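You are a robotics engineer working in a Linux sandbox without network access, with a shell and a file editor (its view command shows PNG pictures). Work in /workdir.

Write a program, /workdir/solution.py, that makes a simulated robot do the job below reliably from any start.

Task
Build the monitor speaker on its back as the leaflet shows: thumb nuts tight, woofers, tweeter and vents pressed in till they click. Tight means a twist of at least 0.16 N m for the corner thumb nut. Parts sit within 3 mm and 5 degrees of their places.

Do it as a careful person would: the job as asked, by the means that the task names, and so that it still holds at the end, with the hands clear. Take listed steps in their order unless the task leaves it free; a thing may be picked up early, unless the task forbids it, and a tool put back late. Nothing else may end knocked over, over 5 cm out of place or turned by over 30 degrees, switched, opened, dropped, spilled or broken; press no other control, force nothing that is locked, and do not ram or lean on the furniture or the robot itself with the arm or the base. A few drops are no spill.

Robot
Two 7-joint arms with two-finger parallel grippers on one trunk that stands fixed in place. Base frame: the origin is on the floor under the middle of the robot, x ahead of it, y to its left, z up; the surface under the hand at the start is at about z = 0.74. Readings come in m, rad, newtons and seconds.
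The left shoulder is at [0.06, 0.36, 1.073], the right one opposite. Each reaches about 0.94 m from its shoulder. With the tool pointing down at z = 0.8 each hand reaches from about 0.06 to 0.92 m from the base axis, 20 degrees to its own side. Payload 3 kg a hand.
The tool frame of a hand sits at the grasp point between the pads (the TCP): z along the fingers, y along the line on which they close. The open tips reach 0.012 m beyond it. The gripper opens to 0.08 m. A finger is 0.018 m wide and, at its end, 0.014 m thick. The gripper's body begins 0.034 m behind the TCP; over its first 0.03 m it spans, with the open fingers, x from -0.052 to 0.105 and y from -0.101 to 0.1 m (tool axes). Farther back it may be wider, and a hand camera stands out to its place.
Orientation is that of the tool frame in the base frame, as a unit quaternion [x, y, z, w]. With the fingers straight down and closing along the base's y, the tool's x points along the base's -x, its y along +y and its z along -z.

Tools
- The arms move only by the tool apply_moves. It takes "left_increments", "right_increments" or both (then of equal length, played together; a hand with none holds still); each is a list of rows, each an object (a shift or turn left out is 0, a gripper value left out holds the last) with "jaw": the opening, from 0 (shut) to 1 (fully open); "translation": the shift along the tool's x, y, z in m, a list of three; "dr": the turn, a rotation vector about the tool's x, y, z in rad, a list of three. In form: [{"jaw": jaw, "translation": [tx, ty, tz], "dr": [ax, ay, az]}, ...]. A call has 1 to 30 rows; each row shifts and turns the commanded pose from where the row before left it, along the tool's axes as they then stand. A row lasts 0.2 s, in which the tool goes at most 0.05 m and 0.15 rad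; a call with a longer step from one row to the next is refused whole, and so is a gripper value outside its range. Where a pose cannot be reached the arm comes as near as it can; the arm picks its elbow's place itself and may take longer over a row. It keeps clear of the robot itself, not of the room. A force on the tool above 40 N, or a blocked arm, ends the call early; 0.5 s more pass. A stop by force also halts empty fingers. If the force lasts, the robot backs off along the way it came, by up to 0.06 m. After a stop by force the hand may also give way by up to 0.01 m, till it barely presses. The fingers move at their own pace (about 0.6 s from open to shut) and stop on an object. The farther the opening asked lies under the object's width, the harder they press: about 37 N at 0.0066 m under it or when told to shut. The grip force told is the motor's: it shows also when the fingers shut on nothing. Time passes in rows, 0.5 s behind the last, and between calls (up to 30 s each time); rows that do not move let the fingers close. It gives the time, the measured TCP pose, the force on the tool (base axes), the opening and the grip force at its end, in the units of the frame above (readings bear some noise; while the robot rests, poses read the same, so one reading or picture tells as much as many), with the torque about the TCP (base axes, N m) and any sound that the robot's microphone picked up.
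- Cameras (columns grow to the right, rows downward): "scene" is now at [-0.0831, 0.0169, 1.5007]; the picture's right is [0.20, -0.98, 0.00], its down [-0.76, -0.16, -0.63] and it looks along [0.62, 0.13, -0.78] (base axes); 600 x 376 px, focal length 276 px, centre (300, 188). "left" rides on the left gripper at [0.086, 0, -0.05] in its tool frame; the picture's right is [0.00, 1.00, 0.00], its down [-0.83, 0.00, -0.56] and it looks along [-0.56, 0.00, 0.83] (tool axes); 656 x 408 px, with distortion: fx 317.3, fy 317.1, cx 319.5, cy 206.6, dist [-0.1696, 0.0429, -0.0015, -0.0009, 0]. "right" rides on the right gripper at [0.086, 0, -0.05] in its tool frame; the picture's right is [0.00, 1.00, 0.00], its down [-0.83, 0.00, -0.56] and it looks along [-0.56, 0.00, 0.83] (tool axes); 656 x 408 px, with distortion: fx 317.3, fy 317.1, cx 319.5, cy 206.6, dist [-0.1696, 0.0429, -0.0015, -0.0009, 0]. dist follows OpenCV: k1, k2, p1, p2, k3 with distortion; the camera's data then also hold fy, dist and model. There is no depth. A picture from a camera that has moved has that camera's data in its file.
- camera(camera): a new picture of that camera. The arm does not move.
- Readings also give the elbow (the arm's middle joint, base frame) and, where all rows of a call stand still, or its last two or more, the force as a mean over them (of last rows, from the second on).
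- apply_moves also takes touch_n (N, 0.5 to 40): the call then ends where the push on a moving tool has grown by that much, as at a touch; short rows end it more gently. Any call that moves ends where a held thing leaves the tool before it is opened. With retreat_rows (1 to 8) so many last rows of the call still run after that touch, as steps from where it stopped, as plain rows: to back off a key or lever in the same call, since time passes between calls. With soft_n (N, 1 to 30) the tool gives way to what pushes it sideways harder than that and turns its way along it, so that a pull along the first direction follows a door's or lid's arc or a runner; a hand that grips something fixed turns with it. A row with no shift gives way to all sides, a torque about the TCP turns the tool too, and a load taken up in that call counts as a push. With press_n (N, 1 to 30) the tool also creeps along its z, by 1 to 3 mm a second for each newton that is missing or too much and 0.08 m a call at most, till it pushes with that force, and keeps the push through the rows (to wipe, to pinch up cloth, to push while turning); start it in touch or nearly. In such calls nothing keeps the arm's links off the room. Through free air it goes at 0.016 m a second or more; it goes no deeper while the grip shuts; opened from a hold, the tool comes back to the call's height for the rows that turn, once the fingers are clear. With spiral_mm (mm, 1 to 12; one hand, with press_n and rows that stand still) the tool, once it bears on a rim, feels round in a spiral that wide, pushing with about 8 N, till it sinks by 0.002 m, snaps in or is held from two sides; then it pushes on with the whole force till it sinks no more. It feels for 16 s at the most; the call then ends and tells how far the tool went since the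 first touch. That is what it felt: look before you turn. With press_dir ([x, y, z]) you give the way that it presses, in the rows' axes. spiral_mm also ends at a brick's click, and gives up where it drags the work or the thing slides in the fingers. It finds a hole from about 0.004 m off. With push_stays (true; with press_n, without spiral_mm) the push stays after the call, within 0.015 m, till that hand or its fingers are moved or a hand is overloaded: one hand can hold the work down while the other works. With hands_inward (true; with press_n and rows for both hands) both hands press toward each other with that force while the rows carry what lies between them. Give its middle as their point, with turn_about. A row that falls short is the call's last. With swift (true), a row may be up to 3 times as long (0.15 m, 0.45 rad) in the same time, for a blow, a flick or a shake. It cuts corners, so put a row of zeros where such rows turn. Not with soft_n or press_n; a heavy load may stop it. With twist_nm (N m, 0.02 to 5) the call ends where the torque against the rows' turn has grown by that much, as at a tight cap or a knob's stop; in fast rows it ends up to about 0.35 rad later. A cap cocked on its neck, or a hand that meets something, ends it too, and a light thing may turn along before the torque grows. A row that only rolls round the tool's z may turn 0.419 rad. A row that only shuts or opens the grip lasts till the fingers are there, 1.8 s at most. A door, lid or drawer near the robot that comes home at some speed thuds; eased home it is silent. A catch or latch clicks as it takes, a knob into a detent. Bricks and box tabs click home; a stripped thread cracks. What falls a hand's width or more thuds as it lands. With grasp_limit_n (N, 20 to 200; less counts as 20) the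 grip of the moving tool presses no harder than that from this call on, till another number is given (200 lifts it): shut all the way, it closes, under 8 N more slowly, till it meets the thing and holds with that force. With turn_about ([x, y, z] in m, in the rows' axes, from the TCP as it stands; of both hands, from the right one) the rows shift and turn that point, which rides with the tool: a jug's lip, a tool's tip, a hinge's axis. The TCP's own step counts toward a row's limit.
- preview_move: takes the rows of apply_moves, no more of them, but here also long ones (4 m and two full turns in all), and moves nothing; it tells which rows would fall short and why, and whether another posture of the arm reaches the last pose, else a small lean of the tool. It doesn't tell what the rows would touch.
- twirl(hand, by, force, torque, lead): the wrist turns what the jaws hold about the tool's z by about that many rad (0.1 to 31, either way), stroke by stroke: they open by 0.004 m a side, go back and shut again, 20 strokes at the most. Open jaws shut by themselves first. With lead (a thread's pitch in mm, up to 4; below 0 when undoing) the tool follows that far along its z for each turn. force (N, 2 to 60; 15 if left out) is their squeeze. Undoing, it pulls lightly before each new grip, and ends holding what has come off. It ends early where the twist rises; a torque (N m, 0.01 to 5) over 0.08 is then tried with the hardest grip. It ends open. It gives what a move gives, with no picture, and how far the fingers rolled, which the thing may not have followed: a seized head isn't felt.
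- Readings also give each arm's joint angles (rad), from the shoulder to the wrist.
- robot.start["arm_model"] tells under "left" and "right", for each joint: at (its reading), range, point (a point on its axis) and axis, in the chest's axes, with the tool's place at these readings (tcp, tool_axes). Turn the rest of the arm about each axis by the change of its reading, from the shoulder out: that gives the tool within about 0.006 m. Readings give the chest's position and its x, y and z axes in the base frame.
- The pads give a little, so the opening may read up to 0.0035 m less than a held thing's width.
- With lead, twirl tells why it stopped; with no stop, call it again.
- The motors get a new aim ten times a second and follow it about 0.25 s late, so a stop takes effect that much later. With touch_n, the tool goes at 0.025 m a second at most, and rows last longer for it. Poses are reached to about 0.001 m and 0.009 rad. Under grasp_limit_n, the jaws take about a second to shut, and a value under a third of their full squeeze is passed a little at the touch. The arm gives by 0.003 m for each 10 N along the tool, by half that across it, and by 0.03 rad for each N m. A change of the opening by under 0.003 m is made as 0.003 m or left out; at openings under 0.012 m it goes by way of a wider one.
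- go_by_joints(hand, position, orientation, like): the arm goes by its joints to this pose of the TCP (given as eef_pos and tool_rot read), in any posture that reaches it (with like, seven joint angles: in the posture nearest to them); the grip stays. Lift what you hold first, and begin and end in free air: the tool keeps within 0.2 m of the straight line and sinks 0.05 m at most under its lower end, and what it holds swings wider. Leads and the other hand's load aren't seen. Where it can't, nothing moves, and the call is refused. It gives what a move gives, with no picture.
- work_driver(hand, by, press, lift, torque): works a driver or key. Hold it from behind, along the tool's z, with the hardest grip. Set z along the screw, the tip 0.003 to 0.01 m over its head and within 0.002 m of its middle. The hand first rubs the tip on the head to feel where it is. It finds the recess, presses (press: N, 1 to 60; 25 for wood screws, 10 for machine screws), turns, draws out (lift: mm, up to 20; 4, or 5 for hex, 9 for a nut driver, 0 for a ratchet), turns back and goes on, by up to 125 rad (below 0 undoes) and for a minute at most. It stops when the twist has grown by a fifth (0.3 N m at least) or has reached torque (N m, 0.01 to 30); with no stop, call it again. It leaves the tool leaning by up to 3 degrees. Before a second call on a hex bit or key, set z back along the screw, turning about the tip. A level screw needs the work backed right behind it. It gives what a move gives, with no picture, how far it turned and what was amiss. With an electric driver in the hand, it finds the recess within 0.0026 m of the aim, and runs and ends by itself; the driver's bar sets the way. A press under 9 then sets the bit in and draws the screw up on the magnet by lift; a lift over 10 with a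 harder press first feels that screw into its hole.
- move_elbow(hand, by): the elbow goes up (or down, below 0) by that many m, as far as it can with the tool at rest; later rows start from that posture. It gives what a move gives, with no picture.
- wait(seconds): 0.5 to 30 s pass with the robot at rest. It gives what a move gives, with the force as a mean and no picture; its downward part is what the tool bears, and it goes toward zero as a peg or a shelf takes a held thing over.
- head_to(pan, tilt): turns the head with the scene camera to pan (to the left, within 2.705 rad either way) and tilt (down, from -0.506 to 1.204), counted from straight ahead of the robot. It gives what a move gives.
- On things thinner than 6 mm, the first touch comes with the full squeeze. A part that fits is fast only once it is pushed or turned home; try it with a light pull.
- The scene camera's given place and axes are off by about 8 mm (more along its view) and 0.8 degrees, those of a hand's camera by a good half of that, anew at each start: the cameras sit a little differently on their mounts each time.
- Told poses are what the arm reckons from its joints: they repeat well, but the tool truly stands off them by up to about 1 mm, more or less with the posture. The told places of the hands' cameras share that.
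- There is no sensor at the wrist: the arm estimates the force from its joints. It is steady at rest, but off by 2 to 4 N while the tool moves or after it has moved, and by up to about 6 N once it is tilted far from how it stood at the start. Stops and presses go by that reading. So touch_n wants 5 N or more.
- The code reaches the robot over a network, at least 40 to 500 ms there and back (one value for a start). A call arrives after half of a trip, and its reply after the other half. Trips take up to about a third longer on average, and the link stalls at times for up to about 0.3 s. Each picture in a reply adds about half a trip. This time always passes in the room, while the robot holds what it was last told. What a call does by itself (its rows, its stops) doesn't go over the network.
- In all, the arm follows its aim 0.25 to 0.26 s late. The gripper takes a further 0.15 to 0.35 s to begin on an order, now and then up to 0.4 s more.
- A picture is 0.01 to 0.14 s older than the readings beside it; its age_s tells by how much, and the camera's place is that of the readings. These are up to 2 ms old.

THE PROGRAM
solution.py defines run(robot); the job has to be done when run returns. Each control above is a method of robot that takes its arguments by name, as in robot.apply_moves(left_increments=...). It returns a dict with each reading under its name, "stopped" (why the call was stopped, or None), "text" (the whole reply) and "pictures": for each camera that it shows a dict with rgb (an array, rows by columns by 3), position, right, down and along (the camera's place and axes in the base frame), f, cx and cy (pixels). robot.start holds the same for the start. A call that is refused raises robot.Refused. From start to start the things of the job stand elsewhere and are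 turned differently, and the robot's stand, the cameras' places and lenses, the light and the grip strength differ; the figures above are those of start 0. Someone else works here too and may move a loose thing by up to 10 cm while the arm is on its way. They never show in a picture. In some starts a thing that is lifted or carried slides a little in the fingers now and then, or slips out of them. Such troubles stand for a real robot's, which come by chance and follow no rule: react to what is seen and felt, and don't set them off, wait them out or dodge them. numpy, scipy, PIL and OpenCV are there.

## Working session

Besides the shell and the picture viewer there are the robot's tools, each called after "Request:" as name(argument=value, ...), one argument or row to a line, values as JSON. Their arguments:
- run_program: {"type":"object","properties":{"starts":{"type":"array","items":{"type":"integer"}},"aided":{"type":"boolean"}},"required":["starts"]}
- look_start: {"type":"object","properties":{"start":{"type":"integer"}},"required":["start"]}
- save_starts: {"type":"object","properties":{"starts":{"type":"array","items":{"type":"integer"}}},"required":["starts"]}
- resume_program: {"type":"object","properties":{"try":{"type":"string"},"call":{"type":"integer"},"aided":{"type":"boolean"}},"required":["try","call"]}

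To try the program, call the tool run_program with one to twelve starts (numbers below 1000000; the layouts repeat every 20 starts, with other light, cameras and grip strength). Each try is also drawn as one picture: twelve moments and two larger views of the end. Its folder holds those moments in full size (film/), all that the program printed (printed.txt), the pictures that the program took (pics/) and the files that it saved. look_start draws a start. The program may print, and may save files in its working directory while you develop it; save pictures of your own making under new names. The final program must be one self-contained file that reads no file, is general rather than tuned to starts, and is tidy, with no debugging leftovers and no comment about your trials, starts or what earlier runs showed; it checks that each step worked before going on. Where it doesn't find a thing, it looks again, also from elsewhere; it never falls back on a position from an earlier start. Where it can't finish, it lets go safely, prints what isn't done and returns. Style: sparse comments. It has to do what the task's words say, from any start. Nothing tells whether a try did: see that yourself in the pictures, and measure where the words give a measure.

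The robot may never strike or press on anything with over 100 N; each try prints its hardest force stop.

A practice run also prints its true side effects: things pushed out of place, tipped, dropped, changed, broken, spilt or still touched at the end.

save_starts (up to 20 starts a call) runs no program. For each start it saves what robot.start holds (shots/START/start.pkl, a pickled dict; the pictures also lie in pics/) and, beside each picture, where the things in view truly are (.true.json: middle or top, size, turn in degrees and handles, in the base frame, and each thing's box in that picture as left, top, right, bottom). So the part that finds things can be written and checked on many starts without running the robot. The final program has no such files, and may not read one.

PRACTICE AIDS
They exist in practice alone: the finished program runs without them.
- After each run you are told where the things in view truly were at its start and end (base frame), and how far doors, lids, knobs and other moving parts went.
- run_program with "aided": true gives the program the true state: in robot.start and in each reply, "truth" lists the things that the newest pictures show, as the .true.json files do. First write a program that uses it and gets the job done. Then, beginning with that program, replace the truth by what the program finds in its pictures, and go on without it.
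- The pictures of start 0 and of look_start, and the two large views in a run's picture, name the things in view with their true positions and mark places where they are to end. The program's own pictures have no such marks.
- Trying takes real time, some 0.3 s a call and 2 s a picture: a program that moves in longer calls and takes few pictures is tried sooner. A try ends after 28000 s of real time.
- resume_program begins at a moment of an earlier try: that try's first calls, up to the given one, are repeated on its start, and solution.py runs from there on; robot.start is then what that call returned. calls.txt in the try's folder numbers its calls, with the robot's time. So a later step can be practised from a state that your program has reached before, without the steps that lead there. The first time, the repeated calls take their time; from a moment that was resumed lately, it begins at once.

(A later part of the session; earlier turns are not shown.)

```bash
cd /workdir && cat src/a_geom.py src/b_vision.py
```

```text
"""Builds the monitor speaker on its back, step by step as the leaflet shows."""
import cv2
import numpy as np
from scipy.spatial.transform import Rotation

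DEG = np.pi / 180
MM = 1e-3
UP = np.array([0.0, 0.0, 1.0])
DOWN = np.diag([-1.0, 1.0, -1.0])
TABLE = 0.74


# ---------------------------------------------------------------- geometry

def rot(vector):
    return cv2.Rodrigues(np.asarray(vector, float))[0]


def rotvec(R):
    return Rotation.from_matrix(R).as_rotvec()


def rz(angle):
    return rot([0, 0, angle])


def pose(p=(0, 0, 0), R=None):
    T = np.eye(4)
    T[:3, 3] = p
    if R is not None:
        T[:3, :3] = R
    return T


def flat(x, y, z, yaw=0.0):
    return pose([x, y, z], rz(yaw))


def inv(T):
    return pose(-T[:3, :3].T @ T[:3, 3], T[:3, :3].T)


def apply(T, points):
    return np.asarray(points, float) @ T[:3, :3].T + T[:3, 3]


def nudge(T, step):
    """T shifted and turned along its own axes."""
    return T @ pose(step[:3], rot(step[3:]))


def shifted(T, by):
    return pose(T[:3, 3] + by, T[:3, :3])


def yaw_of(T):
    return np.arctan2(T[1, 0], T[0, 0])


def wrap(angle, period=2 * np.pi):
    return (angle + period / 2) % period - period / 2


def norm(v):
    return float(np.linalg.norm(v))


def unit(v):
    v = np.asarray(v, float)
    return v / np.maximum(np.linalg.norm(v, axis=-1, keepdims=True), 1e-12)


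class Solid:
    """A box, or a cylinder along its z, for sight lines and clearances."""

    def __init__(self, T, half, round=False):
        self.T, self.half, self.round = T, np.asarray(half, float), round

    def moved(self, T):
        return Solid(T @ self.T, self.half, self.round)

    def distance(self, points):
        q = np.abs(apply(inv(self.T), points))
        if self.round:
            q = np.stack([np.hypot(q[..., 0], q[..., 1]), q[..., 2]], -1) - self.half[1:]
        else:
            q = q - self.half
        return np.linalg.norm(np.maximum(q, 0), axis=-1) + np.minimum(q.max(-1), 0)

    def hides(self, points, eye, margin):
        back = inv(self.T)
        p = apply(back, points)
        d = apply(back, eye) - p
        d[np.abs(d) < 1e-9] = 1e-9
        half = self.half + margin
        a, b = (-half - p) / d, (half - p) / d
        enter, leave = np.minimum(a, b), np.maximum(a, b)
        if self.round:
            dd, pd = (d[:, :2] ** 2).sum(1), (p[:, :2] * d[:, :2]).sum(1)
            root = np.sqrt(np.maximum(pd ** 2 - dd * ((p[:, :2] ** 2).sum(1) - half[0] ** 2), 0))
            enter[:, :2], leave[:, :2] = ((-pd - root) / dd)[:, None], ((-pd + root) / dd)[:, None]
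        return np.maximum(enter.max(1), 0) < np.minimum(leave.min(1), 1)

    def surface(self, spacing=0.006):
        axes = [np.linspace(-h, h, int(2 * h / spacing) + 2) for h in self.half]
        p = np.stack(np.meshgrid(*axes), -1).reshape(-1, 3)
        p = p[(np.abs(p) > self.half - 1e-9).any(1)]
        if self.round:
            p[:, :2] *= np.minimum(1, self.half[0] / (np.hypot(p[:, 0], p[:, 1]) + 1e-9))[:, None]
        return apply(self.T, p)


def box(x0, x1, y0, y1, z0, z1):
    """From millimetres, as are all the shapes below."""
    low, high = np.array([x0, y0, z0]) * MM, np.array([x1, y1, z1]) * MM
    return Solid(pose((low + high) / 2), np.abs(high - low) / 2)


def drum(radius, z0, z1, x=0, y=0):
    return Solid(pose(np.array([x, y, (z0 + z1) / 2]) * MM), np.array([radius, radius, (z1 - z0) / 2]) * MM, True)


def fingers(gap):
    g = gap / 2 / MM
    return [part for s in (-1, 1) for part in (
        box(-9, 9, s * g, s * (g + 14), -8, 12),
        box(-10, 10, s * (g + 7), s * (g + 19), -20, -8),
        box(-11, 11, s * (g + 7), s * (g + 27), -38, -20))]


HAND_BODY = [box(-21, 21, -101, 101, -50, -36), box(-29, 29, -102, 102, -105, -50),
             box(-52, -30, -21, 21, -90, -44), box(66, 105, -13, 13, -72, -34),
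             box(28, 70, -6, 6, -100, -60), drum(50, -270, -105)]


# ---------------------------------------------------------------- pictures

class View:
    """A picture with its camera's corrected pose and the solids that block its sight."""

    def __init__(self, picture, lens_fix=None, tool=None, gap=None, white=None):
        u, _, vt = np.linalg.svd(np.array([picture['right'], picture['down'], picture['along']]).T)
        self.told = pose(picture['position'], u @ vt)
        self.T = self.told if lens_fix is None else self.told @ lens_fix
        self.focal = np.array([picture['f'], picture.get('fy', picture['f'])])
        self.centre = np.array([picture['cx'], picture['cy']])
        self.dist = np.array(picture.get('dist', np.zeros(5)))
        self.rgb = picture['rgb'].astype(np.float32)
        self.size = np.array(self.rgb.shape[1::-1])
        self.tool = tool
        self.blockers = [] if tool is None else [s.moved(tool) for s in fingers(gap)]
        self.white = self.table_colour() if white is None else white
        self.maps = {}

    @property
    def eye(self):
        return self.T[:3, 3]

    @property
    def image(self):
        """Colours relative to the table's, which is 1, 1, 1."""
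        return self.rgb / self.white.astype(np.float32)

    def project(self, points, T=None):
        T = self.T if T is None else T
        q = (np.asarray(points, float) - T[:3, 3]) @ T[:3, :3]
        z = np.maximum(q[..., 2], 1e-3)
        x, y = q[..., 0] / z, q[..., 1] / z
        r2 = np.minimum(x * x + y * y, 4)
        k1, k2, p1, p2, k3 = self.dist
        g = 1 + r2 * (k1 + r2 * (k2 + r2 * k3))
        return self.centre + self.focal * np.stack([
            x * g + 2 * p1 * x * y + p2 * (r2 + 2 * x * x),
            y * g + p1 * (r2 + 2 * y * y) + 2 * p2 * x * y], -1)

    def inside(self, uv, border=3):
        return ((uv >= border) & (uv <= self.size - 1 - border)).all(-1)

    def sees(self, points, solids=()):
        seen = self.inside(self.project(points))
        for solid in [*self.blockers, *solids]:
            seen[seen] = ~solid.hides(points[seen], self.eye, 1.5 * MM)
        return seen

    def table_colour(self):
        x, y = np.meshgrid(np.arange(0.36, 0.72, 0.01), np.arange(-0.42, 0.42, 0.01))
        points = np.c_[x.ravel(), y.ravel(), np.full(x.size, TABLE)]
        points = points[self.sees(points)]
        colours = sample(self.rgb, self.project(points)[:, None])[:, 0] if len(points) > 50 \
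            else self.rgb[::8, ::8].reshape(-1, 3)
        white = np.median(colours, 0)
        for width in (0.3, 0.2, 0.15, 0.15):
            d = np.log((colours + 1) / (white + 1))
            weight = np.exp(-(d.mean(1) / width) ** 2 - (np.ptp(d, axis=1) / (width / 2)) ** 2) + 1e-9
            white = weight @ colours / weight.sum()
        return np.maximum(white, 5)


def sample(image, uv, how=cv2.INTER_LINEAR):
    uv = np.asarray(uv, np.float32)
    grid = uv.reshape(-1, uv.shape[-2], 2)
    parts = [cv2.remap(image, g[..., 0], g[..., 1], how, borderMode=cv2.BORDER_REPLICATE)
             for g in np.split(grid, range(30000, len(grid), 30000))]
    return np.concatenate(parts).reshape(uv.shape[:-1] + image.shape[2:])


# An edge is a row of point, tangent, outward direction and the change of colour outward.
DARK = np.ones(3) / 3
LIGHT = -DARK
ANY = np.zeros(3)


def edge_rows(points, tangents, outward, colour):
    columns = np.broadcast_arrays(np.asarray(points) * MM, tangents, outward, colour)
    return np.hstack(columns).astype(float)


def ring(radius, z, colour, x=0, y=0, n=32):
    a = (np.arange(n) + 0.5) * 2 * np.pi / n
    out = np.c_[np.cos(a), np.sin(a), 0 * a]
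    return edge_rows([x, y, z] + radius * out, np.cross(UP, out), out, colour)


def segment(a, b, outward, colour, spacing=4, least=2):
    a, b = np.array(a, float), np.array(b, float)
    n = max(least, int(norm(b - a) / spacing))
    t = (np.arange(n)[:, None] + 1) / (n + 1)
    return edge_rows(a + t * (b - a), unit(b - a), unit(outward), colour)


def drum_edges(solid, eye, colour, crease=None, n=32):
    """The outline of a cylinder seen from the eye, and its near rim if crease is given."""
    centre, (radius, _, half) = solid.T[:3, 3] / MM, solid.half / MM
    e = eye / MM - centre
    rows = []
    for s in (-1, 1):
        rim = ring(radius, centre[2] + s * half, colour, *centre[:2], n=n)
        wall_seen, face_seen = rim[:, 6:8] @ e[:2] > radius, s * e[2] > half
        if crease is not None and face_seen:
            rows.append(np.c_[rim[wall_seen, :9], np.tile(crease, (wall_seen.sum(), 1))])
        rim[:, 8] = 0 if face_seen else s
        rim[:, 6:8] *= face_seen
        rows.append(rim[wall_seen != face_seen])
        if norm(e[:2]) > 1.5 * radius:
            a = np.arctan2(e[1], e[0]) + s * np.arccos(radius / norm(e[:2]))
            out = np.array([np.cos(a), np.sin(a), 0])
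            foot = centre + radius * out
            rows.append(segment(foot - half * UP, foot + half * UP, out, colour, 6 * radius / n))
    return np.vstack(rows)


def box_edges(solid, eye, colour, crease=None, spacing=4, rounding=0, least=2):
    """The outline of a box seen from the eye, and its inner edges if crease is given."""
    centre, half = solid.T[:3, 3] / MM, solid.half / MM - rounding
    e, axes = eye / MM - centre, np.eye(3)
    rows = [np.zeros((0, 12))]
    for i, j, k in ((0, 1, 2), (1, 2, 0), (2, 0, 1)):
        for a in (-1, 1):
            for b in (-1, 1):
                first, second = a * e[j] > half[j] + rounding, b * e[k] > half[k] + rounding
                kind = colour if first != second else crease if first else None
                if kind is None:
                    continue
                middle, along = a * half[j] * axes[j] + b * half[k] * axes[k], half[i] * axes[i]
                out = b * axes[k] if first else a * axes[j]
                bulge = unit(a * axes[j] + b * axes[k])
                if first != second:
                    across = unit(np.cross(axes[i], e - middle))
                    bulge = across * np.sign(across @ out)
                middle = centre + middle + rounding * bulge
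                rows.append(segment(middle - along, middle + along, out, kind, spacing, least))
    return np.vstack(rows)


def placed_edges(view, part, T, solids):
    """The part's edges that the view can see, with their places and outward normals in it."""
    eye = apply(inv(T), view.eye)
    edges = part.edges(eye)
    for solid in part.solids:
        edges = edges[~solid.hides(edges[:, :3], eye, -0.6 * MM)]
    edges = edges[view.sees(apply(T, edges[:, :3]), solids)]
    uv, along, out = (view.project(apply(T, edges[:, :3] + 1e-4 * d))
                      for d in (0, edges[:, 3:6], edges[:, 6:9]))
    normal = unit(along - uv)[:, ::-1] * [1, -1]
    normal *= np.sign(((out - uv) * normal).sum(1))[:, None]
    return edges, uv, normal


def contrast(change, colour):
    either = np.sqrt((change ** 2).mean(-1))
    return np.where(colour.any(-1), (change * colour).sum(-1), either)


def find_edges(view, edges, uv, normal, reach):
    """Offsets along the normals to the nearest strong edges, and which of them are clear."""
    s = np.arange(-reach - 1.5, reach + 1.51, 0.5)
    line = uv[:, None] + s[:, None] * normal[:, None]
    along = normal[:, None, ::-1] * [1, -1]
    image = view.image
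    profile = sum(sample(image, line + k * along, cv2.INTER_CUBIC) for k in (-1.2, 0, 1.2)) / 3
    slope = contrast(profile[:, 2:] - profile[:, :-2], edges[:, None, 9:])
    a, b, c, s = slope[:, :-2], slope[:, 1:-1], slope[:, 2:], s[2:-2]
    merit = np.where((b >= a) & (b >= c), np.sqrt(np.maximum(b, 0)) * np.exp(-0.5 * (s / reach) ** 2), 0)
    pick = np.arange(len(uv)), merit.argmax(1)
    a, b, c = a[pick], b[pick], c[pick]
    offset = s[pick[1]] + 0.25 * (a - c) / np.minimum(a - 2 * b + c, -1e-6)
    return offset, (merit[pick] > 0) & (b > 0.025)


def solve(residuals, x, scale, prior, rounds=4):
    """Robust least squares, with the given spread about zero for each unknown."""
    for _ in range(rounds):
        r = residuals(x)
        J = np.array([residuals(x + 1e-6 * e) - r for e in np.eye(len(x))]).T / 1e-6
        w = 1 / (scale ** 2 + r ** 2)
        information = J.T @ (J * w[:, None]) + np.diag(prior ** -2.0)
        x = x - np.linalg.solve(information, J.T @ (w * r) + x / prior ** 2)
    return x, np.sqrt(np.diag(np.linalg.inv(information)))


class Fit:
    def __init__(self, T, share=0.0, count=0, spread=None, marks=()):
        self.T, self.share, self.count, self.spread, self.marks = T, share, count, spread, marks


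ON_TABLE = (20, 20, 0, 0, 0, 20)
FREE = (20, 20, 20, 20, 20, 20)


def fit(views, part, T, freedom=ON_TABLE, solids=(), reaches=(4, 2.5, 1.5), about=None):
    """Settles the part's edges on those of the pictures.

    The freedom is in mm and degrees, along the axes of the pose named by about (the part's own)."""
    about = T if about is None else about
    prior = np.array(freedom) * np.repeat([MM, DEG], 3)
    basis, prior = np.eye(6)[prior > 0], prior[prior > 0]
    local = inv(about) @ T
    x, spread = np.zeros(len(prior)), prior

    def at(x):
        return nudge(about, x @ basis) @ local

    def residuals(x):
        now = at(x)
        return np.concatenate([((v.project(apply(now, p)) - uv) * n).sum(1) for v, p, uv, n in marks])

    for reach in reaches:
        marks, total = [], 0
        for view in views:
            edges, uv, normal = placed_edges(view, part, at(x), solids)
            if len(edges):
                offset, ok = find_edges(view, edges, uv, normal, reach)
                marks.append((view, edges[ok, :3], (uv + offset[:, None] * normal)[ok], normal[ok]))
                total += len(edges)
        if sum(len(m[1]) for m in marks) < 8:
            return Fit(T)
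        x, spread = solve(residuals, x, 0.25 * reach, prior)
    count = int((np.abs(residuals(x)) < 0.8).sum())
    return Fit(at(x), count / total, count, spread @ basis, marks)


def search(view, part, guesses, shifts, solids=()):
    """The best match of the part's edges among the guessed poses, each tried at all the shifts."""
    best, image = (-1.0, guesses[0]), view.image
    for T in guesses:
        edges, uv, normal = placed_edges(view, part, T, solids)
        if len(edges) < 8:
            continue
        keep = np.linspace(0, len(edges) - 1, min(len(edges), 160)).astype(int)
        edges, normal = edges[keep], normal[keep]
        uv = view.project(apply(T, edges[:, :3]) + shifts[:, None])
        change = sample(image, uv + 1.3 * normal) - sample(image, uv - 1.3 * normal)
        score = (np.tanh(contrast(change, edges[:, 9:]) / 0.2) * view.inside(uv)).sum(1) / (len(edges) + 10)
        if score.max() > best[0]:
            best = score.max(), shifted(T, shifts[score.argmax()])
    return best[1]


def lattice(radius, step, first=(1, 0, 0), second=(0, 1, 0)):
    a, b = np.meshgrid(*[np.arange(-radius, radius + step / 2, step)] * 2)
    keep = np.hypot(a, b) <= radius * 1.05
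    return np.outer(a[keep], first) + np.outer(b[keep], second)


def locate(view, part, T, radius=0.008, turn=0.0, freedom=ON_TABLE, solids=()):
    """Finds a part that stands within the radius and the turn of the pose T."""
    step = max(1.5 * norm(view.eye - T[:3, 3]) / view.focal[0], radius / 12)
    turns = np.linspace(-turn, turn, 2 * int(turn * part.radius / step / 1.3) + 1) if turn else [0]
    guesses = [pose(T[:3, 3], rz(a) @ T[:3, :3]) for a in (turns if len(turns) > 1 else [0])]
    return fit([view], part, search(view, part, guesses, lattice(radius, step), solids), freedom, solids)


def locate_held(view, part, T, tool, freedom, slide, pivot, solids=()):
    """Finds a part in the fingers that may have slid and pivoted that far from the pose T."""
    step = max(1.5 * norm(view.eye - tool[:3, 3]) / view.focal[0], slide / 10)
    n = int(pivot * part.radius / step / 1.5)
    guesses = [nudge(tool, [0, 0, 0, 0, a, 0]) @ inv(tool) @ T for a in np.arange(-n, n + 1) * pivot / max(n, 1)]
    T = search(view, part, guesses, lattice(slide, step, tool[:3, 0], tool[:3, 2]), solids)
    return fit([view], part, T, freedom, solids, about=tool)


def calibrate(fits):
    """A hand camera's true place on its mount, from fits of one resting flat part."""
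    start = fits[0].T
    start = flat(*start[:2, 3], BAFFLE_REST, yaw_of(start))

    def residuals(x):
        T = nudge(start, [*x[6:9], 0, 0, x[9]])
        return np.concatenate([((v.project(apply(T, p), nudge(v.told, x[:6])) - uv) * n).sum(1)
                               for f in fits for v, p, uv, n in f.marks])

    x = np.zeros(10)
    prior = np.array([6 * MM] * 3 + [0.6 * DEG] * 3 + [0.05, 0.05, 0.05 * MM, 0.2])
    for scale in (8, 2, 1):
        x, _ = solve(residuals, x, scale, prior, 5)
    errors = np.abs(residuals(x))
    ends = np.cumsum([len(f.marks[0][1]) for f in fits])[:-1]
    worst = max(np.median(e) for e in np.split(errors, ends))
    return nudge(np.eye(4), x[:6]), nudge(start, [*x[6:9], 0, 0, x[9]]), worst
```

```bash
cd /workdir && cat src/c_parts.py src/d_arm.py
```

```text
# ---------------------------------------------------------------- parts

CORNERS = [(a, b) for a in (-1, 1) for b in (-1, 1)]
BAFFLE_REST = TABLE + 23 * MM
FLOOR, POST_TOP, STUD_TOP, FACE = 14, 84, 105, 93
GREEN = np.array([1, -0.4, 0.3])
YELLOW = np.array([-0.8, -0.2, 0.3])
ORANGE = np.array([-1, 0, 0.5])


def spot(x=0, y=0, z=0, yaw=0):
    """A pose from millimetres and degrees."""
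    return flat(x * MM, y * MM, z * MM, yaw * DEG)


def grip(x=0, y=0, z=0, yaw=0):
    return spot(x, y, z, yaw) @ pose(R=DOWN)


def top_edges(solid, eye, colour, crease, spacing):
    edges = box_edges(solid, eye, colour, crease, spacing)
    return edges[edges[:, 2] > solid.T[2, 3] + solid.half[2] - 1e-5]


class Part:
    """Sizes are in mm about the middle of the part's underside."""
    round = False
    rest = TABLE
    force = 40

    @property
    def body(self):
        return self.solids


class Frame(Part):
    name, radius = 'frame', 0.13
    base = box(-114.7, 114.7, -59.7, 59.7, 0, FLOOR)
    posts = [piece for a, b in CORNERS for piece in (
        box(a * 99.5, a * 108.5, b * 44.4, b * 54.5, FLOOR, POST_TOP),
        box(a * 94.4, a * 100.5, b * 39.3, b * 45.4, FLOOR, POST_TOP),
        box(a * 94.4, a * 99, b * 52.7, b * 54.5, FLOOR, POST_TOP),
        box(a * 107.7, a * 109.5, b * 39.3, b * 44, FLOOR, POST_TOP))]
    studs = [drum(2.85, POST_TOP, STUD_TOP - 0.5, 104 * a, 49 * b) for a, b in CORNERS]
    pins = [drum(2.4, FLOOR, 21.4, 17 * a, 28 * a) for a in (-1, 1)]
    ridges = [ridge for a, b in CORNERS for ridge in (
        box(63 * a - 17.7, 63 * a + 17.7, 31.6 * b - 1.95, 31.6 * b + 1.95, FLOOR, 18),
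        box(63 * a + 28 * b - 1.95, 63 * a + 28 * b + 1.95, -17.7, 17.7, FLOOR, 18))]
    solids = posts + studs
    body = [base] + studs + [box(a * 94, a * 110, b * 39, b * 55, FLOOR, POST_TOP) for a, b in CORNERS]

    def edges(self, eye):
        return np.vstack([box_edges(self.base, eye, DARK, spacing=6)]
                         + [box_edges(ridge, eye, DARK, spacing=8) for ridge in self.ridges]
                         + [drum_edges(pin, eye, LIGHT, n=12) for pin in self.pins]
                         + [drum_edges(stud, eye, ANY, n=10) for stud in self.studs]
                         + [top_edges(post, eye, ANY, ANY, 3) for post in self.posts]
                         + [box_edges(post, eye, ANY, spacing=7) for post in self.posts])


class Crossover(Part):
    name, radius = 'crossover board', 0.045
    width, opening = 26, 44
    grips = [grip(z=22, yaw=a) for a in (90, 270)] + [grip(z=25, yaw=a) for a in (0, 180)]
    solids = [box(-25, 25, -36, 36, 0, 1.5), drum(11.4, 0, 20.3), drum(13.4, 18.3, 20.3),
              drum(4.8, 0, 11.8, -13, 26), drum(4.8, 0, 11.8, 13, -26)]

    def edges(self, eye):
        coil = ring(13.4, 20.3, np.array([-0.5, 1, 0]))
        return np.vstack([box_edges(self.solids[0], eye, GREEN, spacing=3), coil[coil[:, 6:8] @ eye[:2] < 0]]
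                         + [ring(2.75, 1.5, -GREEN, 17 * a, 28 * a, 12) for a in (-1, 1)]
                         + [drum_edges(cap, eye, YELLOW, n=12) for cap in self.solids[3:]])


class Pad(Part):
    name, radius = 'damping pad', 0.037
    width, opening = 48, 70
    grips = [grip(z=24, yaw=a) for a in (90, 270)]
    solids = [box(-22, 22, -26, 26, 2, 28)]
    body = [box(-24, 24, -28, 28, 0, 30)]

    def edges(self, eye):
        return box_edges(self.body[0], eye, ANY, spacing=3, rounding=4)


class Board(Part):
    rest = TABLE + 8 * MM
    width, opening, force = 6, 24, 200

    def __init__(self, name, half):
        self.name, self.half, self.radius = name, half, half * MM
        self.solids = [box(-half, half, -3, 3, 0, 70)]
        self.grips = [grip(z=65), grip(z=65, yaw=180)]

    def edges(self, eye):
        return box_edges(self.solids[0], eye, ANY, ANY, 3, 1)


class Baffle(Part):
    """Its origin is in its face."""
    name, radius, rest = 'front baffle', 0.13, BAFFLE_REST
    width, opening, force = 28, 36, 200
    grips = [grip(x=25.5 * s, z=3, yaw=a) for s in (-1, 1) for a in (90, 270)]
    solids = [box(-115, 115, -60, 60, -9, 0)]

    def edges(self, eye):
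        rows = [ring(3.55, 0, DARK, 104 * a, 49 * b, 12) for a, b in CORNERS]
        rows.append(ring(17.05, 0, DARK))
        for s in (-1, 1):
            rows += [ring(27.05, 0, DARK, x=62 * s, n=48), ring(11.57, 0, DARK, y=36 * s, n=24),
                     segment([-112, 60 * s, 0], [112, 60 * s, 0], [0, s, 0], LIGHT, 8),
                     segment([115 * s, -57, 0], [115 * s, 57, 0], [s, 0, 0], LIGHT, 8)]
        return np.vstack(rows)


class Nut(Part):
    name, radius, round = 'thumb nut', 0.012, True
    width, opening = 22, 40
    grips = [grip(z=15)]
    solids = [drum(11.2, 0, 13.2)]

    def edges(self, eye):
        rim = drum_edges(self.solids[0], eye, ANY, ANY)
        return np.vstack([rim[rim[:, 2] > 13 * MM], ring(3.1, 13.75, DARK, n=16)])


class Tweeter(Part):
    name, radius, round = 'tweeter', 0.018, True
    width, opening = 35.5, 54
    grips = [grip(z=24)]
    solids = [drum(17.8, 16.2, 22.9), drum(13.5, 0, 16.2)]

    def edges(self, eye):
        return drum_edges(self.solids[0], eye, DARK, n=40)


class Woofer(Part):
    name, radius, round = 'woofer', 0.03, True
    width, opening = 58, 78
    grips = [grip(z=38)]
    solids = [drum(29, 29.7, 36), drum(18, 0, 29.7)]

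    def edges(self, eye):
        return np.vstack([drum_edges(drum(29, 29.7, 37), eye, DARK, n=48), ring(20.63, 36.1, ORANGE, n=48)])


class Vent(Part):
    name, radius, round = 'bass vent', 0.02, True
    width, opening = 24, 42
    grips = [grip(z=39)]
    solids = [drum(12.1, 30, 37.7), drum(8.2, 0, 30)]

    def edges(self, eye):
        tube = drum_edges(self.solids[1], eye, DARK, n=24)
        edges = np.vstack([tube[tube[:, 2] < 29.9 * MM], drum_edges(self.solids[0], eye, DARK)])
        beyond = edges[:, :3] + 3 * (edges[:, :3] - eye)
        return edges[~np.any([solid.hides(beyond, eye, -0.8 * MM) for solid in self.solids], 0)]


FRAME, CROSSOVER, PAD, BAFFLE = Frame(), Crossover(), Pad(), Baffle()
LONG_BOARD, SHORT_BOARD = Board('long side board', 98), Board('short side board', 43.5)
NUT, TWEETER, VENT, WOOFER = Nut(), Tweeter(), Vent(), Woofer()


# ---------------------------------------------------------------- arms

class Trouble(Exception):
    """A step went wrong."""


def upright(p, yaw, lean=(0, 0, 0)):
    """Tool pose with the fingers down, turned by yaw and then leaned (base axes)."""
    return pose(p, rot(lean) @ rz(yaw) @ DOWN)


def yaw_and_lean(T):
    axis = np.cross(-UP, T[:3, 2])
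    lean = unit(axis) * np.arctan2(norm(axis), -T[2, 2])
    return yaw_of(rot(-lean) @ T[:3, :3] @ DOWN), lean


def row(a, b):
    step = inv(a) @ b
    return {'translation': step[:3, 3].tolist(), 'dr': rotvec(step[:3, :3]).tolist()}


class Arm:
    REACH = 0.775

    def __init__(self, robot, readings, side):
        self.robot, self.readings, self.side = robot, readings, side
        self.sign = 1 if side == 'left' else -1
        self.shoulder = np.array([0.06, 0.36 * self.sign])
        self.lens_fix = np.eye(4)
        self.aim = self.pose

    def read(self, name):
        return self.readings[f'{self.side}_{name}']

    @property
    def pose(self):
        return pose(self.read('eef_pos'), Rotation.from_quat(self.read('tool_rot')).as_matrix())

    @property
    def gap(self):
        return self.read('finger_gap')

    @property
    def force(self):
        return np.array(self.read('force'))

    def call(self, control, **arguments):
        reply = getattr(self.robot, control)(**arguments)
        self.readings.update(reply)
        return reply

    def distance(self, p):
        return norm(p[:2] - self.shoulder)

    def wrist(self, p, yaw):
        """The last joint's turn away from the middle of its range."""
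        d = p[:2] - self.shoulder
        return wrap(yaw - np.arctan2(d[1], d[0]) + self.sign * 45 * DEG)

    def path(self, start, goal, step):
        """Poses from start to goal, turning the way round that the wrist allows."""
        (yaw0, lean0), (yaw1, lean1) = yaw_and_lean(start), yaw_and_lean(goal)
        p0, p1 = start[:3, 3], goal[:3, 3]
        turn = wrap(yaw1 - yaw0)
        if abs(turn) > 0.6:
            swing = wrap(self.wrist(p0, 0) - self.wrist(p1, 0))
            turn = self.wrist(p1, yaw1) - self.wrist(p0, yaw0) + swing
        angle = abs(turn) + norm(lean1 - lean0)
        n = int(np.ceil(max(norm(p1 - p0) / step, angle / min(0.14, 10 * step), 1)))
        return [upright(p0 + t * (p1 - p0), yaw0 + t * turn, lean0 + t * (lean1 - lean0))
                for t in np.arange(1, n + 1) / n]

    def move(self, *goals, step=0.045, opening=None, rest=0, **options):
        """Goes through the goals. Gives the reply of the last call."""
        poses = [self.aim]
        for goal in goals:
            poses += self.path(poses[-1], goal, step)
        rows = [row(a, b) for a, b in zip(poses, poses[1:])] + [{} for _ in range(rest)]
        if opening is not None:
            rows[0]['jaw'] = float(np.clip(opening / 0.08, 0, 1))
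        for i in range(0, len(rows), 30):
            reply = self.call('apply_moves', **{self.side + '_increments': rows[i:i + 30]}, **options)
            if reply['stopped']:
                break
        off = inv(poses[-1]) @ self.pose
        followed = norm(off[:3, 3]) < 4 * MM and norm(rotvec(off[:3, :3])) < 0.025
        self.aim = poses[-1] if followed and not reply['stopped'] else self.pose
        return reply

    def picture(self):
        return self.call('camera', camera=self.side)['pictures'][self.side]
```

```bash
cd /workdir && cat dev_common.py dev_x1.py dev_x2.py dev_r.py dev_collect.py lib.py dbg.py t_o1.py
```

```text
import pickle,os,time
np.set_printoptions(precision=2,suppress=True,linewidth=170)
LOG=open('log.txt','w')
def log(*a): print(*a,file=LOG,flush=True)
NPIC=[0]
def keep(view,tag,items=(),**extra):
    NPIC[0]+=1; n='%03d_%s'%(NPIC[0],tag.replace(' ','_'))
    os.makedirs('dbg',exist_ok=True)
    pickle.dump(dict(pic=view.pic,fix=inv(view.told)@view.T,tool=view.tool,gap=view.gap,white=view.white,items=[(it[0].name,it[1],[(b.T,b.half,b.round) for b in (it[2] if len(it)>2 else ())]) for it in items],**extra),open('dbg/'+n+'.pkl','wb'))
    return n
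def pstr(T): return '%s %s'%(T[:3,3]*1e3,rotvec(T[:3,:3])/DEG)
def look(a):
    pic=a.picture(); v=View(pic,a.lens_fix,a.pose,a.gap,getattr(a,'white',None)); v.pic=pic; v.gap=a.gap; return v
def run(robot):
    print('can read',os.path.exists('/workdir/NOTES.md'),os.getcwd())
    rd=dict(robot.start); L=Arm(robot,rd,'left'); R=Arm(robot,rd,'right')
    th=rd['truth']
    def tp(name,k=0,z=TABLE):
        t=[t for t in th if t['name']==name][k]; return flat(*t['centre'][:2],z,t['yaw']*DEG)
    B=tp('front baffle',z=BAFFLE_REST); c=B[:3,3]
    R.move(upright([0.35,-0.5,1.05],0))
    for a in (L,R):
        s=a.sign; az=np.arctan2(*(c[:2]-a.shoulder)[::-1]); V=[]
        for dy,z in ((45,0.97),(-25,0.89),(-95,0.96),(-165,0.89)):
            yaw=az+s*dy*DEG
            a.move(upright([c[0],c[1],z]-rz(yaw)@[0.03 if z>0.9 else 0,0,0],yaw)); V.append(look(a))
        a.white=np.median([v.white for v in V],0)
        F=[locate(v,BAFFLE,B,0.016,2*DEG,FREE) for v in V]
        fx,T,w=calibrate([x for x in F if x.share>0.75])
        for v in V: v.T=v.told@fx
        fx,T,w=calibrate([locate(v,BAFFLE,T,0.004,0,FREE) for v in V]); a.lens_fix=fx; log(a.side,pstr(fx),w)
        a.move(shifted(a.aim,[0,0,0.08]),upright([0.35,0.5*s,1.05],0))
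    print(repr(dict(fix=[L.lens_fix.round(7).tolist(),R.lens_fix.round(7).tolist()],white=[L.white.round(1).tolist(),R.white.round(1).tolist()])),file=open('state.txt','w'))
    a=R
    # servo test
    for p,yaw in (((0.5,-0.1),0.3),((0.6,0.1),-1.0),((0.55,0.0),1.5)):
        bias=np.zeros(6)
        for z in (0.93,0.91,0.90,0.895,0.892,0.890,0.889,0.888,0.885,0.88):
            G=upright([*p,z],yaw)
            r=a.move(nudge(G,bias),step=0.045 if z>0.92 else 0.01)
            e=inv(G)@a.pose; e=np.r_[e[:3,3],rotvec(e[:3,:3])]; bias-=e
            log(z,e*1e3,a.force)
    print(r['text'])
class Thing:
    def __init__(s,part,T): s.part,s.T=part,T
    @property
    def p(s): return s.T[:3,3]
    def body(s): return [b.moved(s.T) for b in s.part.body]
    def solids(s): return [b.moved(s.T) for b in s.part.solids]
class J:
    def __init__(s,robot,state='/workdir/runs/008_start0/state.txt'):
        s.robot=robot; s.rd=dict(robot.start); s.L=Arm(robot,s.rd,'left'); s.R=Arm(robot,s.rd,'right')
        st=eval(open(state).read())
        for a,f,w in zip((s.L,s.R),st['fix'],st['white']): a.lens_fix=np.array(f); a.white=np.array(w)
        s.n=0
        for a in (s.L,s.R):
            def call(control,a=a,**k):
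                r=Arm.call(a,control,**k); s.n+=1
                if control!='camera':
                    extra=[l for l in r['text'].split('\n') if not any(l.startswith(x) for x in('t:','left_','right_','chest','head','left joints','right joints'))]
                    log('  #%d'%s.n,control,a.side[0],{x:y for x,y in k.items() if 'incre' not in x},a.pose[:3,3]*1e3,a.force,'gap %.1f %.0fN'%(a.gap*1e3,a.read('finger_force')),' | '.join(extra).replace('; the commanded pose now lies on the row\'s line, as far along as the tool got','').replace('the force on the tool changed by as much as was asked','TOUCH'))
                return r
            a.call=call
    def look(s,a):
        pic=a.picture(); v=View(pic,a.lens_fix,a.pose,a.gap,a.white); v.pic=pic; v.gap=a.gap; return v
    def loc(s,v,th,radius=.008,turn=2*DEG,solids=(),freedom=ON_TABLE):
        f=locate(v,th.part,th.T,radius,0 if th.part.round else turn,freedom if not th.part.round else (20,20,0,0,0,0),solids)
        log('loc',th.part.name,pstr(inv(th.T)@f.T),'share %.2f n %d'%(f.share,f.count),keep(v,th.part.name,[(th.part,f.T,solids)])); th.T=f.T
    def held(s,v,a,th,g,freedom=(4,1,4,1,4,2)):
        T=a.pose@inv(g); f=fit([v],th.part,T,freedom,reaches=(8,4,2.5,1.5),about=a.pose)
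        log('held',th.part.name,pstr(inv(a.pose)@f.T@g),'share %.2f n %d'%(f.share,f.count),keep(v,'held',[(th.part,f.T)]))
        return inv(f.T)@a.pose
    def jaw(s,a,w,**k): return a.call('apply_moves',**{a.side+'_increments':[{'jaw':w/80}]},**k)
    def travel(s,a,G,z=0.9,**k):
        z=max(z,G[2,3]); A=a.aim
        return a.move(shifted(A,[0,0,max(0,z-A[2,3])]),shifted(G,[0,0,z-G[2,3]]),G,**k)
    def best(s,a,T,gs):
        return min(gs,key=lambda g:abs(a.wrist(T[:3,3],yaw_and_lean(T@g)[0])))
    def pick(s,a,th,g,close=0,force=None,hover=.04,z=0.9):
        s.travel(a,shifted(th.T@g,[0,0,hover]),z,opening=th.part.opening*MM)
        s.loc(s.look(a),th,.004)
        a.move(shifted(th.T@g,[0,0,.02]))
        a.move(th.T@g,step=.01,touch_n=8)
        s.jaw(a,close,grasp_limit_n=force or th.part.force)
        g=inv(th.T)@a.pose
        a.move(shifted(a.aim,[0,0,.03]),step=.015)
        return g
    def press(s,a,n,rows=3,**k):
        r=a.call('apply_moves',**{a.side+'_increments':[{}]*rows},press_n=n,**k); a.aim=a.pose; return r
    def wiggle(s,a,n,r,turn=0,loops=1):
        P=[pose([r*np.cos(t),r*np.sin(t),0],rz(turn*np.sin(2*t))) for t in np.arange(8*loops)*np.pi/4]; P=[np.eye(4)]+P+[np.eye(4)]
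        rep=a.call('apply_moves',**{a.side+'_increments':[row(p,q) for p,q in zip(P,P[1:])]},press_n=n); a.aim=a.pose; return rep
    def insert(s,a,G,top,turn=0):
        a.move(shifted(G,[0,0,top+.004]),step=.01)
        a.move(shifted(G,[0,0,-.001]),step=.005,touch_n=6); log('off',pstr(inv(G)@a.pose))
        for r in(.0007,.0012,.002):
            if a.pose[2,3]-G[2,3]<.002: break
            s.wiggle(a,6,r,turn); log('off',pstr(inv(G)@a.pose))
            if a.pose[2,3]-G[2,3]<top-.003:
                a.move(shifted(a.pose,[0,0,G[2,3]-.001-a.pose[2,3]]),step=.005,touch_n=8); log('off',pstr(inv(G)@a.pose))
    def side(s,o,a,th,g,fr,occ):
        v=s.look(o); hand=[b.moved(a.pose) for b in HAND_BODY+fingers(a.gap)]
        F=Thing(FRAME,fr.T); s.loc(v,F,.004,0,occ+hand+[b.moved(a.pose@inv(g)) for b in th.part.solids],(5,5,1,0,0,1))
        tool=F.T@inv(fr.T)@a.pose; f=locate_held(v,th.part,tool@inv(g),tool,(8,.2,8,.1,8,.1),.006,5*DEG,hand+occ+F.solids())
        log('side',pstr(inv(tool)@f.T@g),'share %.2f n %d'%(f.share,f.count),'in frame',pstr(inv(F.T)@f.T),keep(v,'side',[(th.part,f.T,hand+occ+F.solids())]))
        return inv(f.T)@tool
    def dither(s,a,G,z0,z1,amp=.0012,turn=.3*DEG,n=24):
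        P=[nudge(shifted(G,[0,0,z0+(z1-z0)*k/n]),[0,amp*np.sin(k*np.pi/3),0,0,0,turn*np.sin(k*np.pi/4)]) for k in range(n+1)]
        return a.move(*P,step=.01,touch_n=8)
    def park(s,a): s.travel(a,upright([0.35,0.5*a.sign,1.05],0),0.95)
TR=dict(frame=(.597,.145,-88),x=(.411,-.139,-90),p0=(.418,.45,-132),p1=(.455,.349,-44),l0=(.612,.385,-90),l1=(.657,.385,-90),s0=(.567,.443,-90),s1=(.567,.327,-90),b=(.457,.13,-90),
 n0=(.552,-.276,0),n1=(.451,-.292,0),n2=(.367,.045,0),n3=(.43,-.037,0),t=(.738,.262,0))
def mk(part,k): return Thing(part,flat(*TR[k][:2],part.rest,TR[k][2]*DEG))
def run(robot):
    j=J(robot); a=j.R
    for k in range(2):
        r=a.call('twirl',hand=a.side,by=25,force=20,torque=.24,lead=1.0); a.aim=a.pose; log(a.read('moment')); keep(j.look(a),'nut')
    a.move(shifted(a.aim,[0,0,.06]),step=.02); j.park(a)
    bf=Thing(BAFFLE,flat(.597,.143,TABLE+FACE*MM,-87.7*DEG))
    def fitin(a,th,g,xy,yaw,depth,w):
        S=bf.T@spot(*xy,-depth); S[:3,:3]=np.eye(3); G=upright(S[:3,3],yaw); S=pose(S[:3,3],G[:3,:3]@inv(g)[:3,:3]); S[:3,:3]=rz(yaw_of(S))
        j.travel(a,shifted(S@g,[0,0,depth*MM+.025]),.93)
        v=j.look(a); g=j.held(v,a,th,g,(3,1,3,1,3,0)); j.loc(v,bf,.003,0,[b.moved(a.pose@inv(g)) for b in th.part.solids],FREE)
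        S[:3,3]=(bf.T@spot(*xy,-depth))[:3,3]; G=S@g; log('goal',G[:3,3]*1e3)
        a.move(shifted(G,[0,0,depth*MM+.004]),step=.01); a.move(G,step=.003,touch_n=6); log('off',pstr(inv(G)@a.pose))
        if a.pose[2,3]-G[2,3]>depth*MM-.003: j.press(a,8,spiral_mm=2); log('off',pstr(inv(G)@a.pose))
        keep(j.look(a),'in'); j.jaw(a,th.part.width+10); a.move(shifted(a.aim,[0,0,.03]),step=.015); th.T=S; j.loc(j.look(a),th,.002,0,freedom=FREE)
        top=S[2,3]+max(b.T[2,3]+b.half[2] for b in th.part.solids); P=upright([*S[:2,3],top+.012],yaw); log('press goal',P[:3,3]*1e3)
        j.jaw(a,w); a.move(P,step=.005,touch_n=6)
        for n in(10,16,22,30): j.press(a,n,8)
        keep(j.look(a),'pressed'); a.move(shifted(a.aim,[0,0,.04]),step=.02,opening=.06); j.loc(j.look(a),th,.002,0,freedom=FREE)
    a=j.L; th=mk(TWEETER,'t'); g=j.pick(a,th,grip(z=24,yaw=0)); a.move(shifted(a.aim,[0,0,.1]),step=.02); fitin(a,th,g,(0,0),0,16.2,22); j.park(a)
    # vent
    a=j.R; b=j.L; c=np.array([.6,-.017,.751]); j.travel(a,upright(c+[0,0,.07],0),opening=.034); v=j.look(a)
    f=max((locate(v,VENT,pose(c,rz(y*DEG)@rot([0,82.5*DEG,0]))@spot(z=-19),0.003,8*DEG,(5,5,5,5,5,0)) for y in range(0,360,15)),key=lambda f:f.share*f.count)
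    th=Thing(VENT,f.T); ax=f.T[:3,2]; log('vent',pstr(f.T),f.share,keep(v,'vent',[(VENT,f.T)])); p=apply(f.T,[0,0,.008]); p[2]=TABLE+.0145
    G=upright(p,np.arctan2(ax[1],ax[0])); j.travel(a,shifted(G,[0,0,.03])); a.move(G,step=.01,touch_n=8); j.jaw(a,0,grasp_limit_n=200); g=inv(th.T)@a.pose
    a.move(shifted(a.aim,[0,0,.1]),step=.02); g=j.held(j.look(a),a,th,g,(3,1,3,0,5,5))
    H=upright([.45,0,1.0],90*DEG,[42*DEG,0,0]); j.travel(a,H); g=j.held(j.look(a),a,th,g,(3,1,3,0,5,5)); V=a.pose@inv(g)
    z=-V[:3,2]; x=unit(a.pose[:3,2]-z*(z@a.pose[:3,2])); GB=pose(apply(V,[0,0,.040]),np.c_[x,np.cross(z,x),z]); log('GB',GB[:3,3],yaw_and_lean(GB))
    j.travel(b,nudge(GB,[0,0,-.05,0,0,0]),opening=.04); vb=j.look(b); keep(vb,'taker',[(VENT,V)])
    b.move(GB,step=.01,touch_n=8); log('off',pstr(inv(GB)@b.pose),b.read('joint angles'),a.read('joint angles')); keep(j.look(b),'taker',[(VENT,V)]); j.jaw(b,0,grasp_limit_n=200); j.jaw(a,34)
    a.move(nudge(a.aim,[0,0,-.05,0,0,0]),step=.02); j.park(a); g=inv(V)@b.pose; g=j.held(j.look(b),b,th,g,(3,1,3,2,5,0))
    g=grip(z=40); b.move(upright([.5,.1,.98],0)); g=j.held(j.look(b),b,th,g,(3,1,3,2,5,0))
    fitin(b,th,g,(0,-36),0,30,10); j.park(b)
    a=j.R; th=Thing(WOOFER,flat(.72,-.052,TABLE)); g=j.pick(a,th,grip(z=38,yaw=0)); a.move(shifted(a.aim,[0,0,.1]),step=.02); fitin(a,th,g,(62,0),0,29.7,48); j.park(a)
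import pickle
def run(robot):
    rd=dict(robot.start); L=Arm(robot,rd,'left'); R=Arm(robot,rd,'right')
    out=[]
    def snap(a,tag):
        pic=a.picture(); out.append(dict(tag=tag,side=a.side,pic=pic,tool=a.pose,gap=a.gap))
    def go(a,T):
        r=a.move(T); e=norm(a.pose[:3,3]-T[:3,3])
        if r['stopped'] or e>0.003: print('SHORT',a.side,T[:3,3].round(3),round(e,4),r['stopped'],a.read('joint angles'))
    things={}
    def note():
        for t in rd.get('truth',[]): things[(t['name'],tuple(t['centre']))]=t
    note()
    th=list(things.values())
    def hover(a,p,z,yaw,tag):
        if a.distance(np.array(p))>0.77: return False
        q=a.aim[:3,3].copy()
        if q[2]<0.9: go(a,shifted(a.aim,[0,0,0.92-q[2]]))
        go(a,upright([p[0],p[1],max(z,0.92)],yaw))
        if z<0.92: go(a,upright([p[0],p[1],z],yaw))
        snap(a,tag); return True
    bf=[t for t in th if t['name']=='front baffle'][0]; fr=[t for t in th if t['name']=='speaker frame'][0]
    go(R,upright([0.43,-0.36,1.05],0))
    for a in (L,R):
        s=a.sign
        for x,y,z in((0.43,0.36,1.03),(0.62,0.36,1.0),(0.62,0.09,1.0),(0.43,0.09,1.03)):
            go(a,upright([x,y*s,z],0,[0,15*DEG,0])); snap(a,'survey')
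        c=np.array(bf['centre'])
        az=np.arctan2(*(c[:2]-a.shoulder)[::-1])
        for k,(dy,z) in enumerate(((45,0.97),(-25,0.89),(-95,0.96),(-165,0.89))):
            yaw=az+s*dy*DEG
            go(a,upright([c[0],c[1],z]-rz(yaw)@[0.03 if z>0.9 else 0,0,0],yaw)); snap(a,'calib')
        p=fr['centre']; az=np.arctan2(*(np.array(p[:2])-a.shoulder)[::-1])
        for q in (0,1):
            yaw=min((fr['yaw']*DEG+q*np.pi/2+k*np.pi for k in(0,1)),key=lambda y:abs(a.wrist(np.array(p),y)))
            hover(a,p,0.93 if q else 0.91,yaw,'frame')
        names=('damping pad','long side board') if s>0 else ('crossover board','corner thumb nut','tweeter','bass vent')
        for n in names:
            for t in [t for t in th if t['name']==n]:
                p=t['centre']; az=np.arctan2(*(np.array(p[:2])-a.shoulder)[::-1])
                yaw=az if n!='long side board' else t['yaw']*DEG
                if hover(a,p,0.88,yaw,n): break
        go(a,shifted(a.aim,[0,0,0.08])); go(a,upright([0.40,0.42*s,1.05],0))
    pickle.dump(dict(views=out,truth=th,end=rd.get('truth')),open('data.pkl','wb'))
import glob,pickle,os,sys
for f in sorted(glob.glob('/workdir/src/*.py')): exec(compile(open(f).read(),f,'exec'))
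np.set_printoptions(precision=2,suppress=True,linewidth=170)
DATA=sorted(glob.glob('/workdir/runs/00[67]_*/data.pkl'))
def draw(view,items,crop=None,sc=3,gamma=0.7):
    """items: list of (part,T[,solids])"""
    im=(255*(view.rgb/255)**gamma).astype(np.uint8)
    U=[placed_edges(view,it[0],it[1],it[2] if len(it)>2 else ())[1] for it in items]
    allu=np.vstack(U) if U else np.zeros((0,2))
    if crop is None: x0,y0,x1,y1=0,0,*view.size
    elif np.isscalar(crop):
        c=((allu.min(0)+allu.max(0))/2).astype(int) if len(allu) else view.size//2
        x0,y0=np.clip(c-crop//2,0,view.size-crop); x1,y1=x0+crop,y0+crop
    else: x0,y0,x1,y1=crop
    im=cv2.resize(im[y0:y1,x0:x1],None,fx=sc,fy=sc,interpolation=cv2.INTER_CUBIC)
    for k,u in enumerate(U):
        for p in u: cv2.circle(im,tuple(np.round(((p-[x0,y0]+.5)*sc-.5)*16).astype(int)),14,[(255,0,0),(0,255,0),(255,0,255),(0,255,255)][k%4],-1,cv2.LINE_AA,4)
    return im
def sheet(ims,cols,name='v/a.png'):
    H=max(i.shape[0] for i in ims);W=max(i.shape[1] for i in ims)
    ims=[cv2.copyMakeBorder(i,0,H-i.shape[0],0,W-i.shape[1],0) for i in ims]
    while len(ims)%cols: ims.append(0*ims[0])
    cv2.imwrite('/workdir/'+name,np.vstack([np.hstack(ims[i:i+cols]) for i in range(0,len(ims),cols)])[:,:,::-1])
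def label(im,t):
    cv2.putText(im,t,(3,13),0,0.45,(255,255,0),1); return im
def truth(d,name): return [t for t in d['truth'] if t['name']==name]
def dataset(f):
    d=pickle.load(open(f,'rb')); fx=pickle.load(open(f.replace('data.pkl','fix.pkl'),'rb'))
    d['name']=f.split('/')[-2][9:]
    for v in d['views']: v['view']=View(v['pic'],fx[v['side']],v['tool'],v['gap'],fx.get(v['side']+'_white'))
    return d
def old(n,side):
    d=pickle.load(open('/workdir/runs/'+n+'.pkl','rb')); st=d['st']
    tool=pose(st[side+'_eef_pos'],Rotation.from_quat(st[side+'_tool_rot']).as_matrix())
    return View(d['pic'],pickle.load(open('/workdir/fix0.pkl','rb'))[side],tool,st[side+'_finger_gap'])
from lib import *
PARTS={p.name:p for p in globals().values() if isinstance(p,Part)}
def load(run,n):
    f=glob.glob('/workdir/runs/%s*/dbg/%03d_*.pkl'%(run,int(n)))[0]; d=pickle.load(open(f,'rb'))
    v=View(d['pic'],d['fix'],d['tool'],d['gap'],d['white']); v.name=f.split('/')[-1][:-4]; v.items=[(PARTS[i[0]],i[1],[Solid(*b) for b in (i[2] if len(i)>2 else ())]) for i in d['items']]; v.extra=d; return v
if __name__=='__main__':
    # dbg.py run cols scale n[:crop] ...
    ims=[]
    if os.path.exists('v/a.png'): os.remove('v/a.png')
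    for a in sys.argv[4:]:
        n,*c=a.split(':'); crop=None
        try: v=load(sys.argv[1],n.rstrip('r'))
        except IndexError: continue
        if c: crop=eval(c[0])
        ims.append(label(draw(v,[] if n.endswith('r') else v.items,crop,float(sys.argv[3])),v.name))
    sheet(ims,int(sys.argv[2]))
from lib import *
CELL=.002; XS=np.arange(.2,1.0,CELL); YS=np.arange(-.7,.7,CELL)
def ortho(views,z):
    X,Y=np.meshgrid(XS,YS,indexing='ij'); P=np.stack([X,Y,0*X+TABLE+z],-1); acc=np.zeros(X.shape+(3,)); W=np.zeros(X.shape)
    for v in views:
        seen=v.sees(P.reshape(-1,3)).reshape(X.shape); w=seen/np.linalg.norm(P-v.eye,axis=-1)**8
        acc+=sample(v.image,v.project(P))*w[...,None]; W+=w
    return acc/(W[...,None]+1e-9)
ims=[]
for f in DATA[:12:2]:
    d=dataset(f); V=[v['view'] for v in d['views'] if v['tag']=='survey']
    o=ortho(V,0); ims.append(label((np.clip(o/2,0,1)**.8*255).astype(np.uint8)[::-1,::-1].copy(),d['name']))
sheet(ims,2)
```

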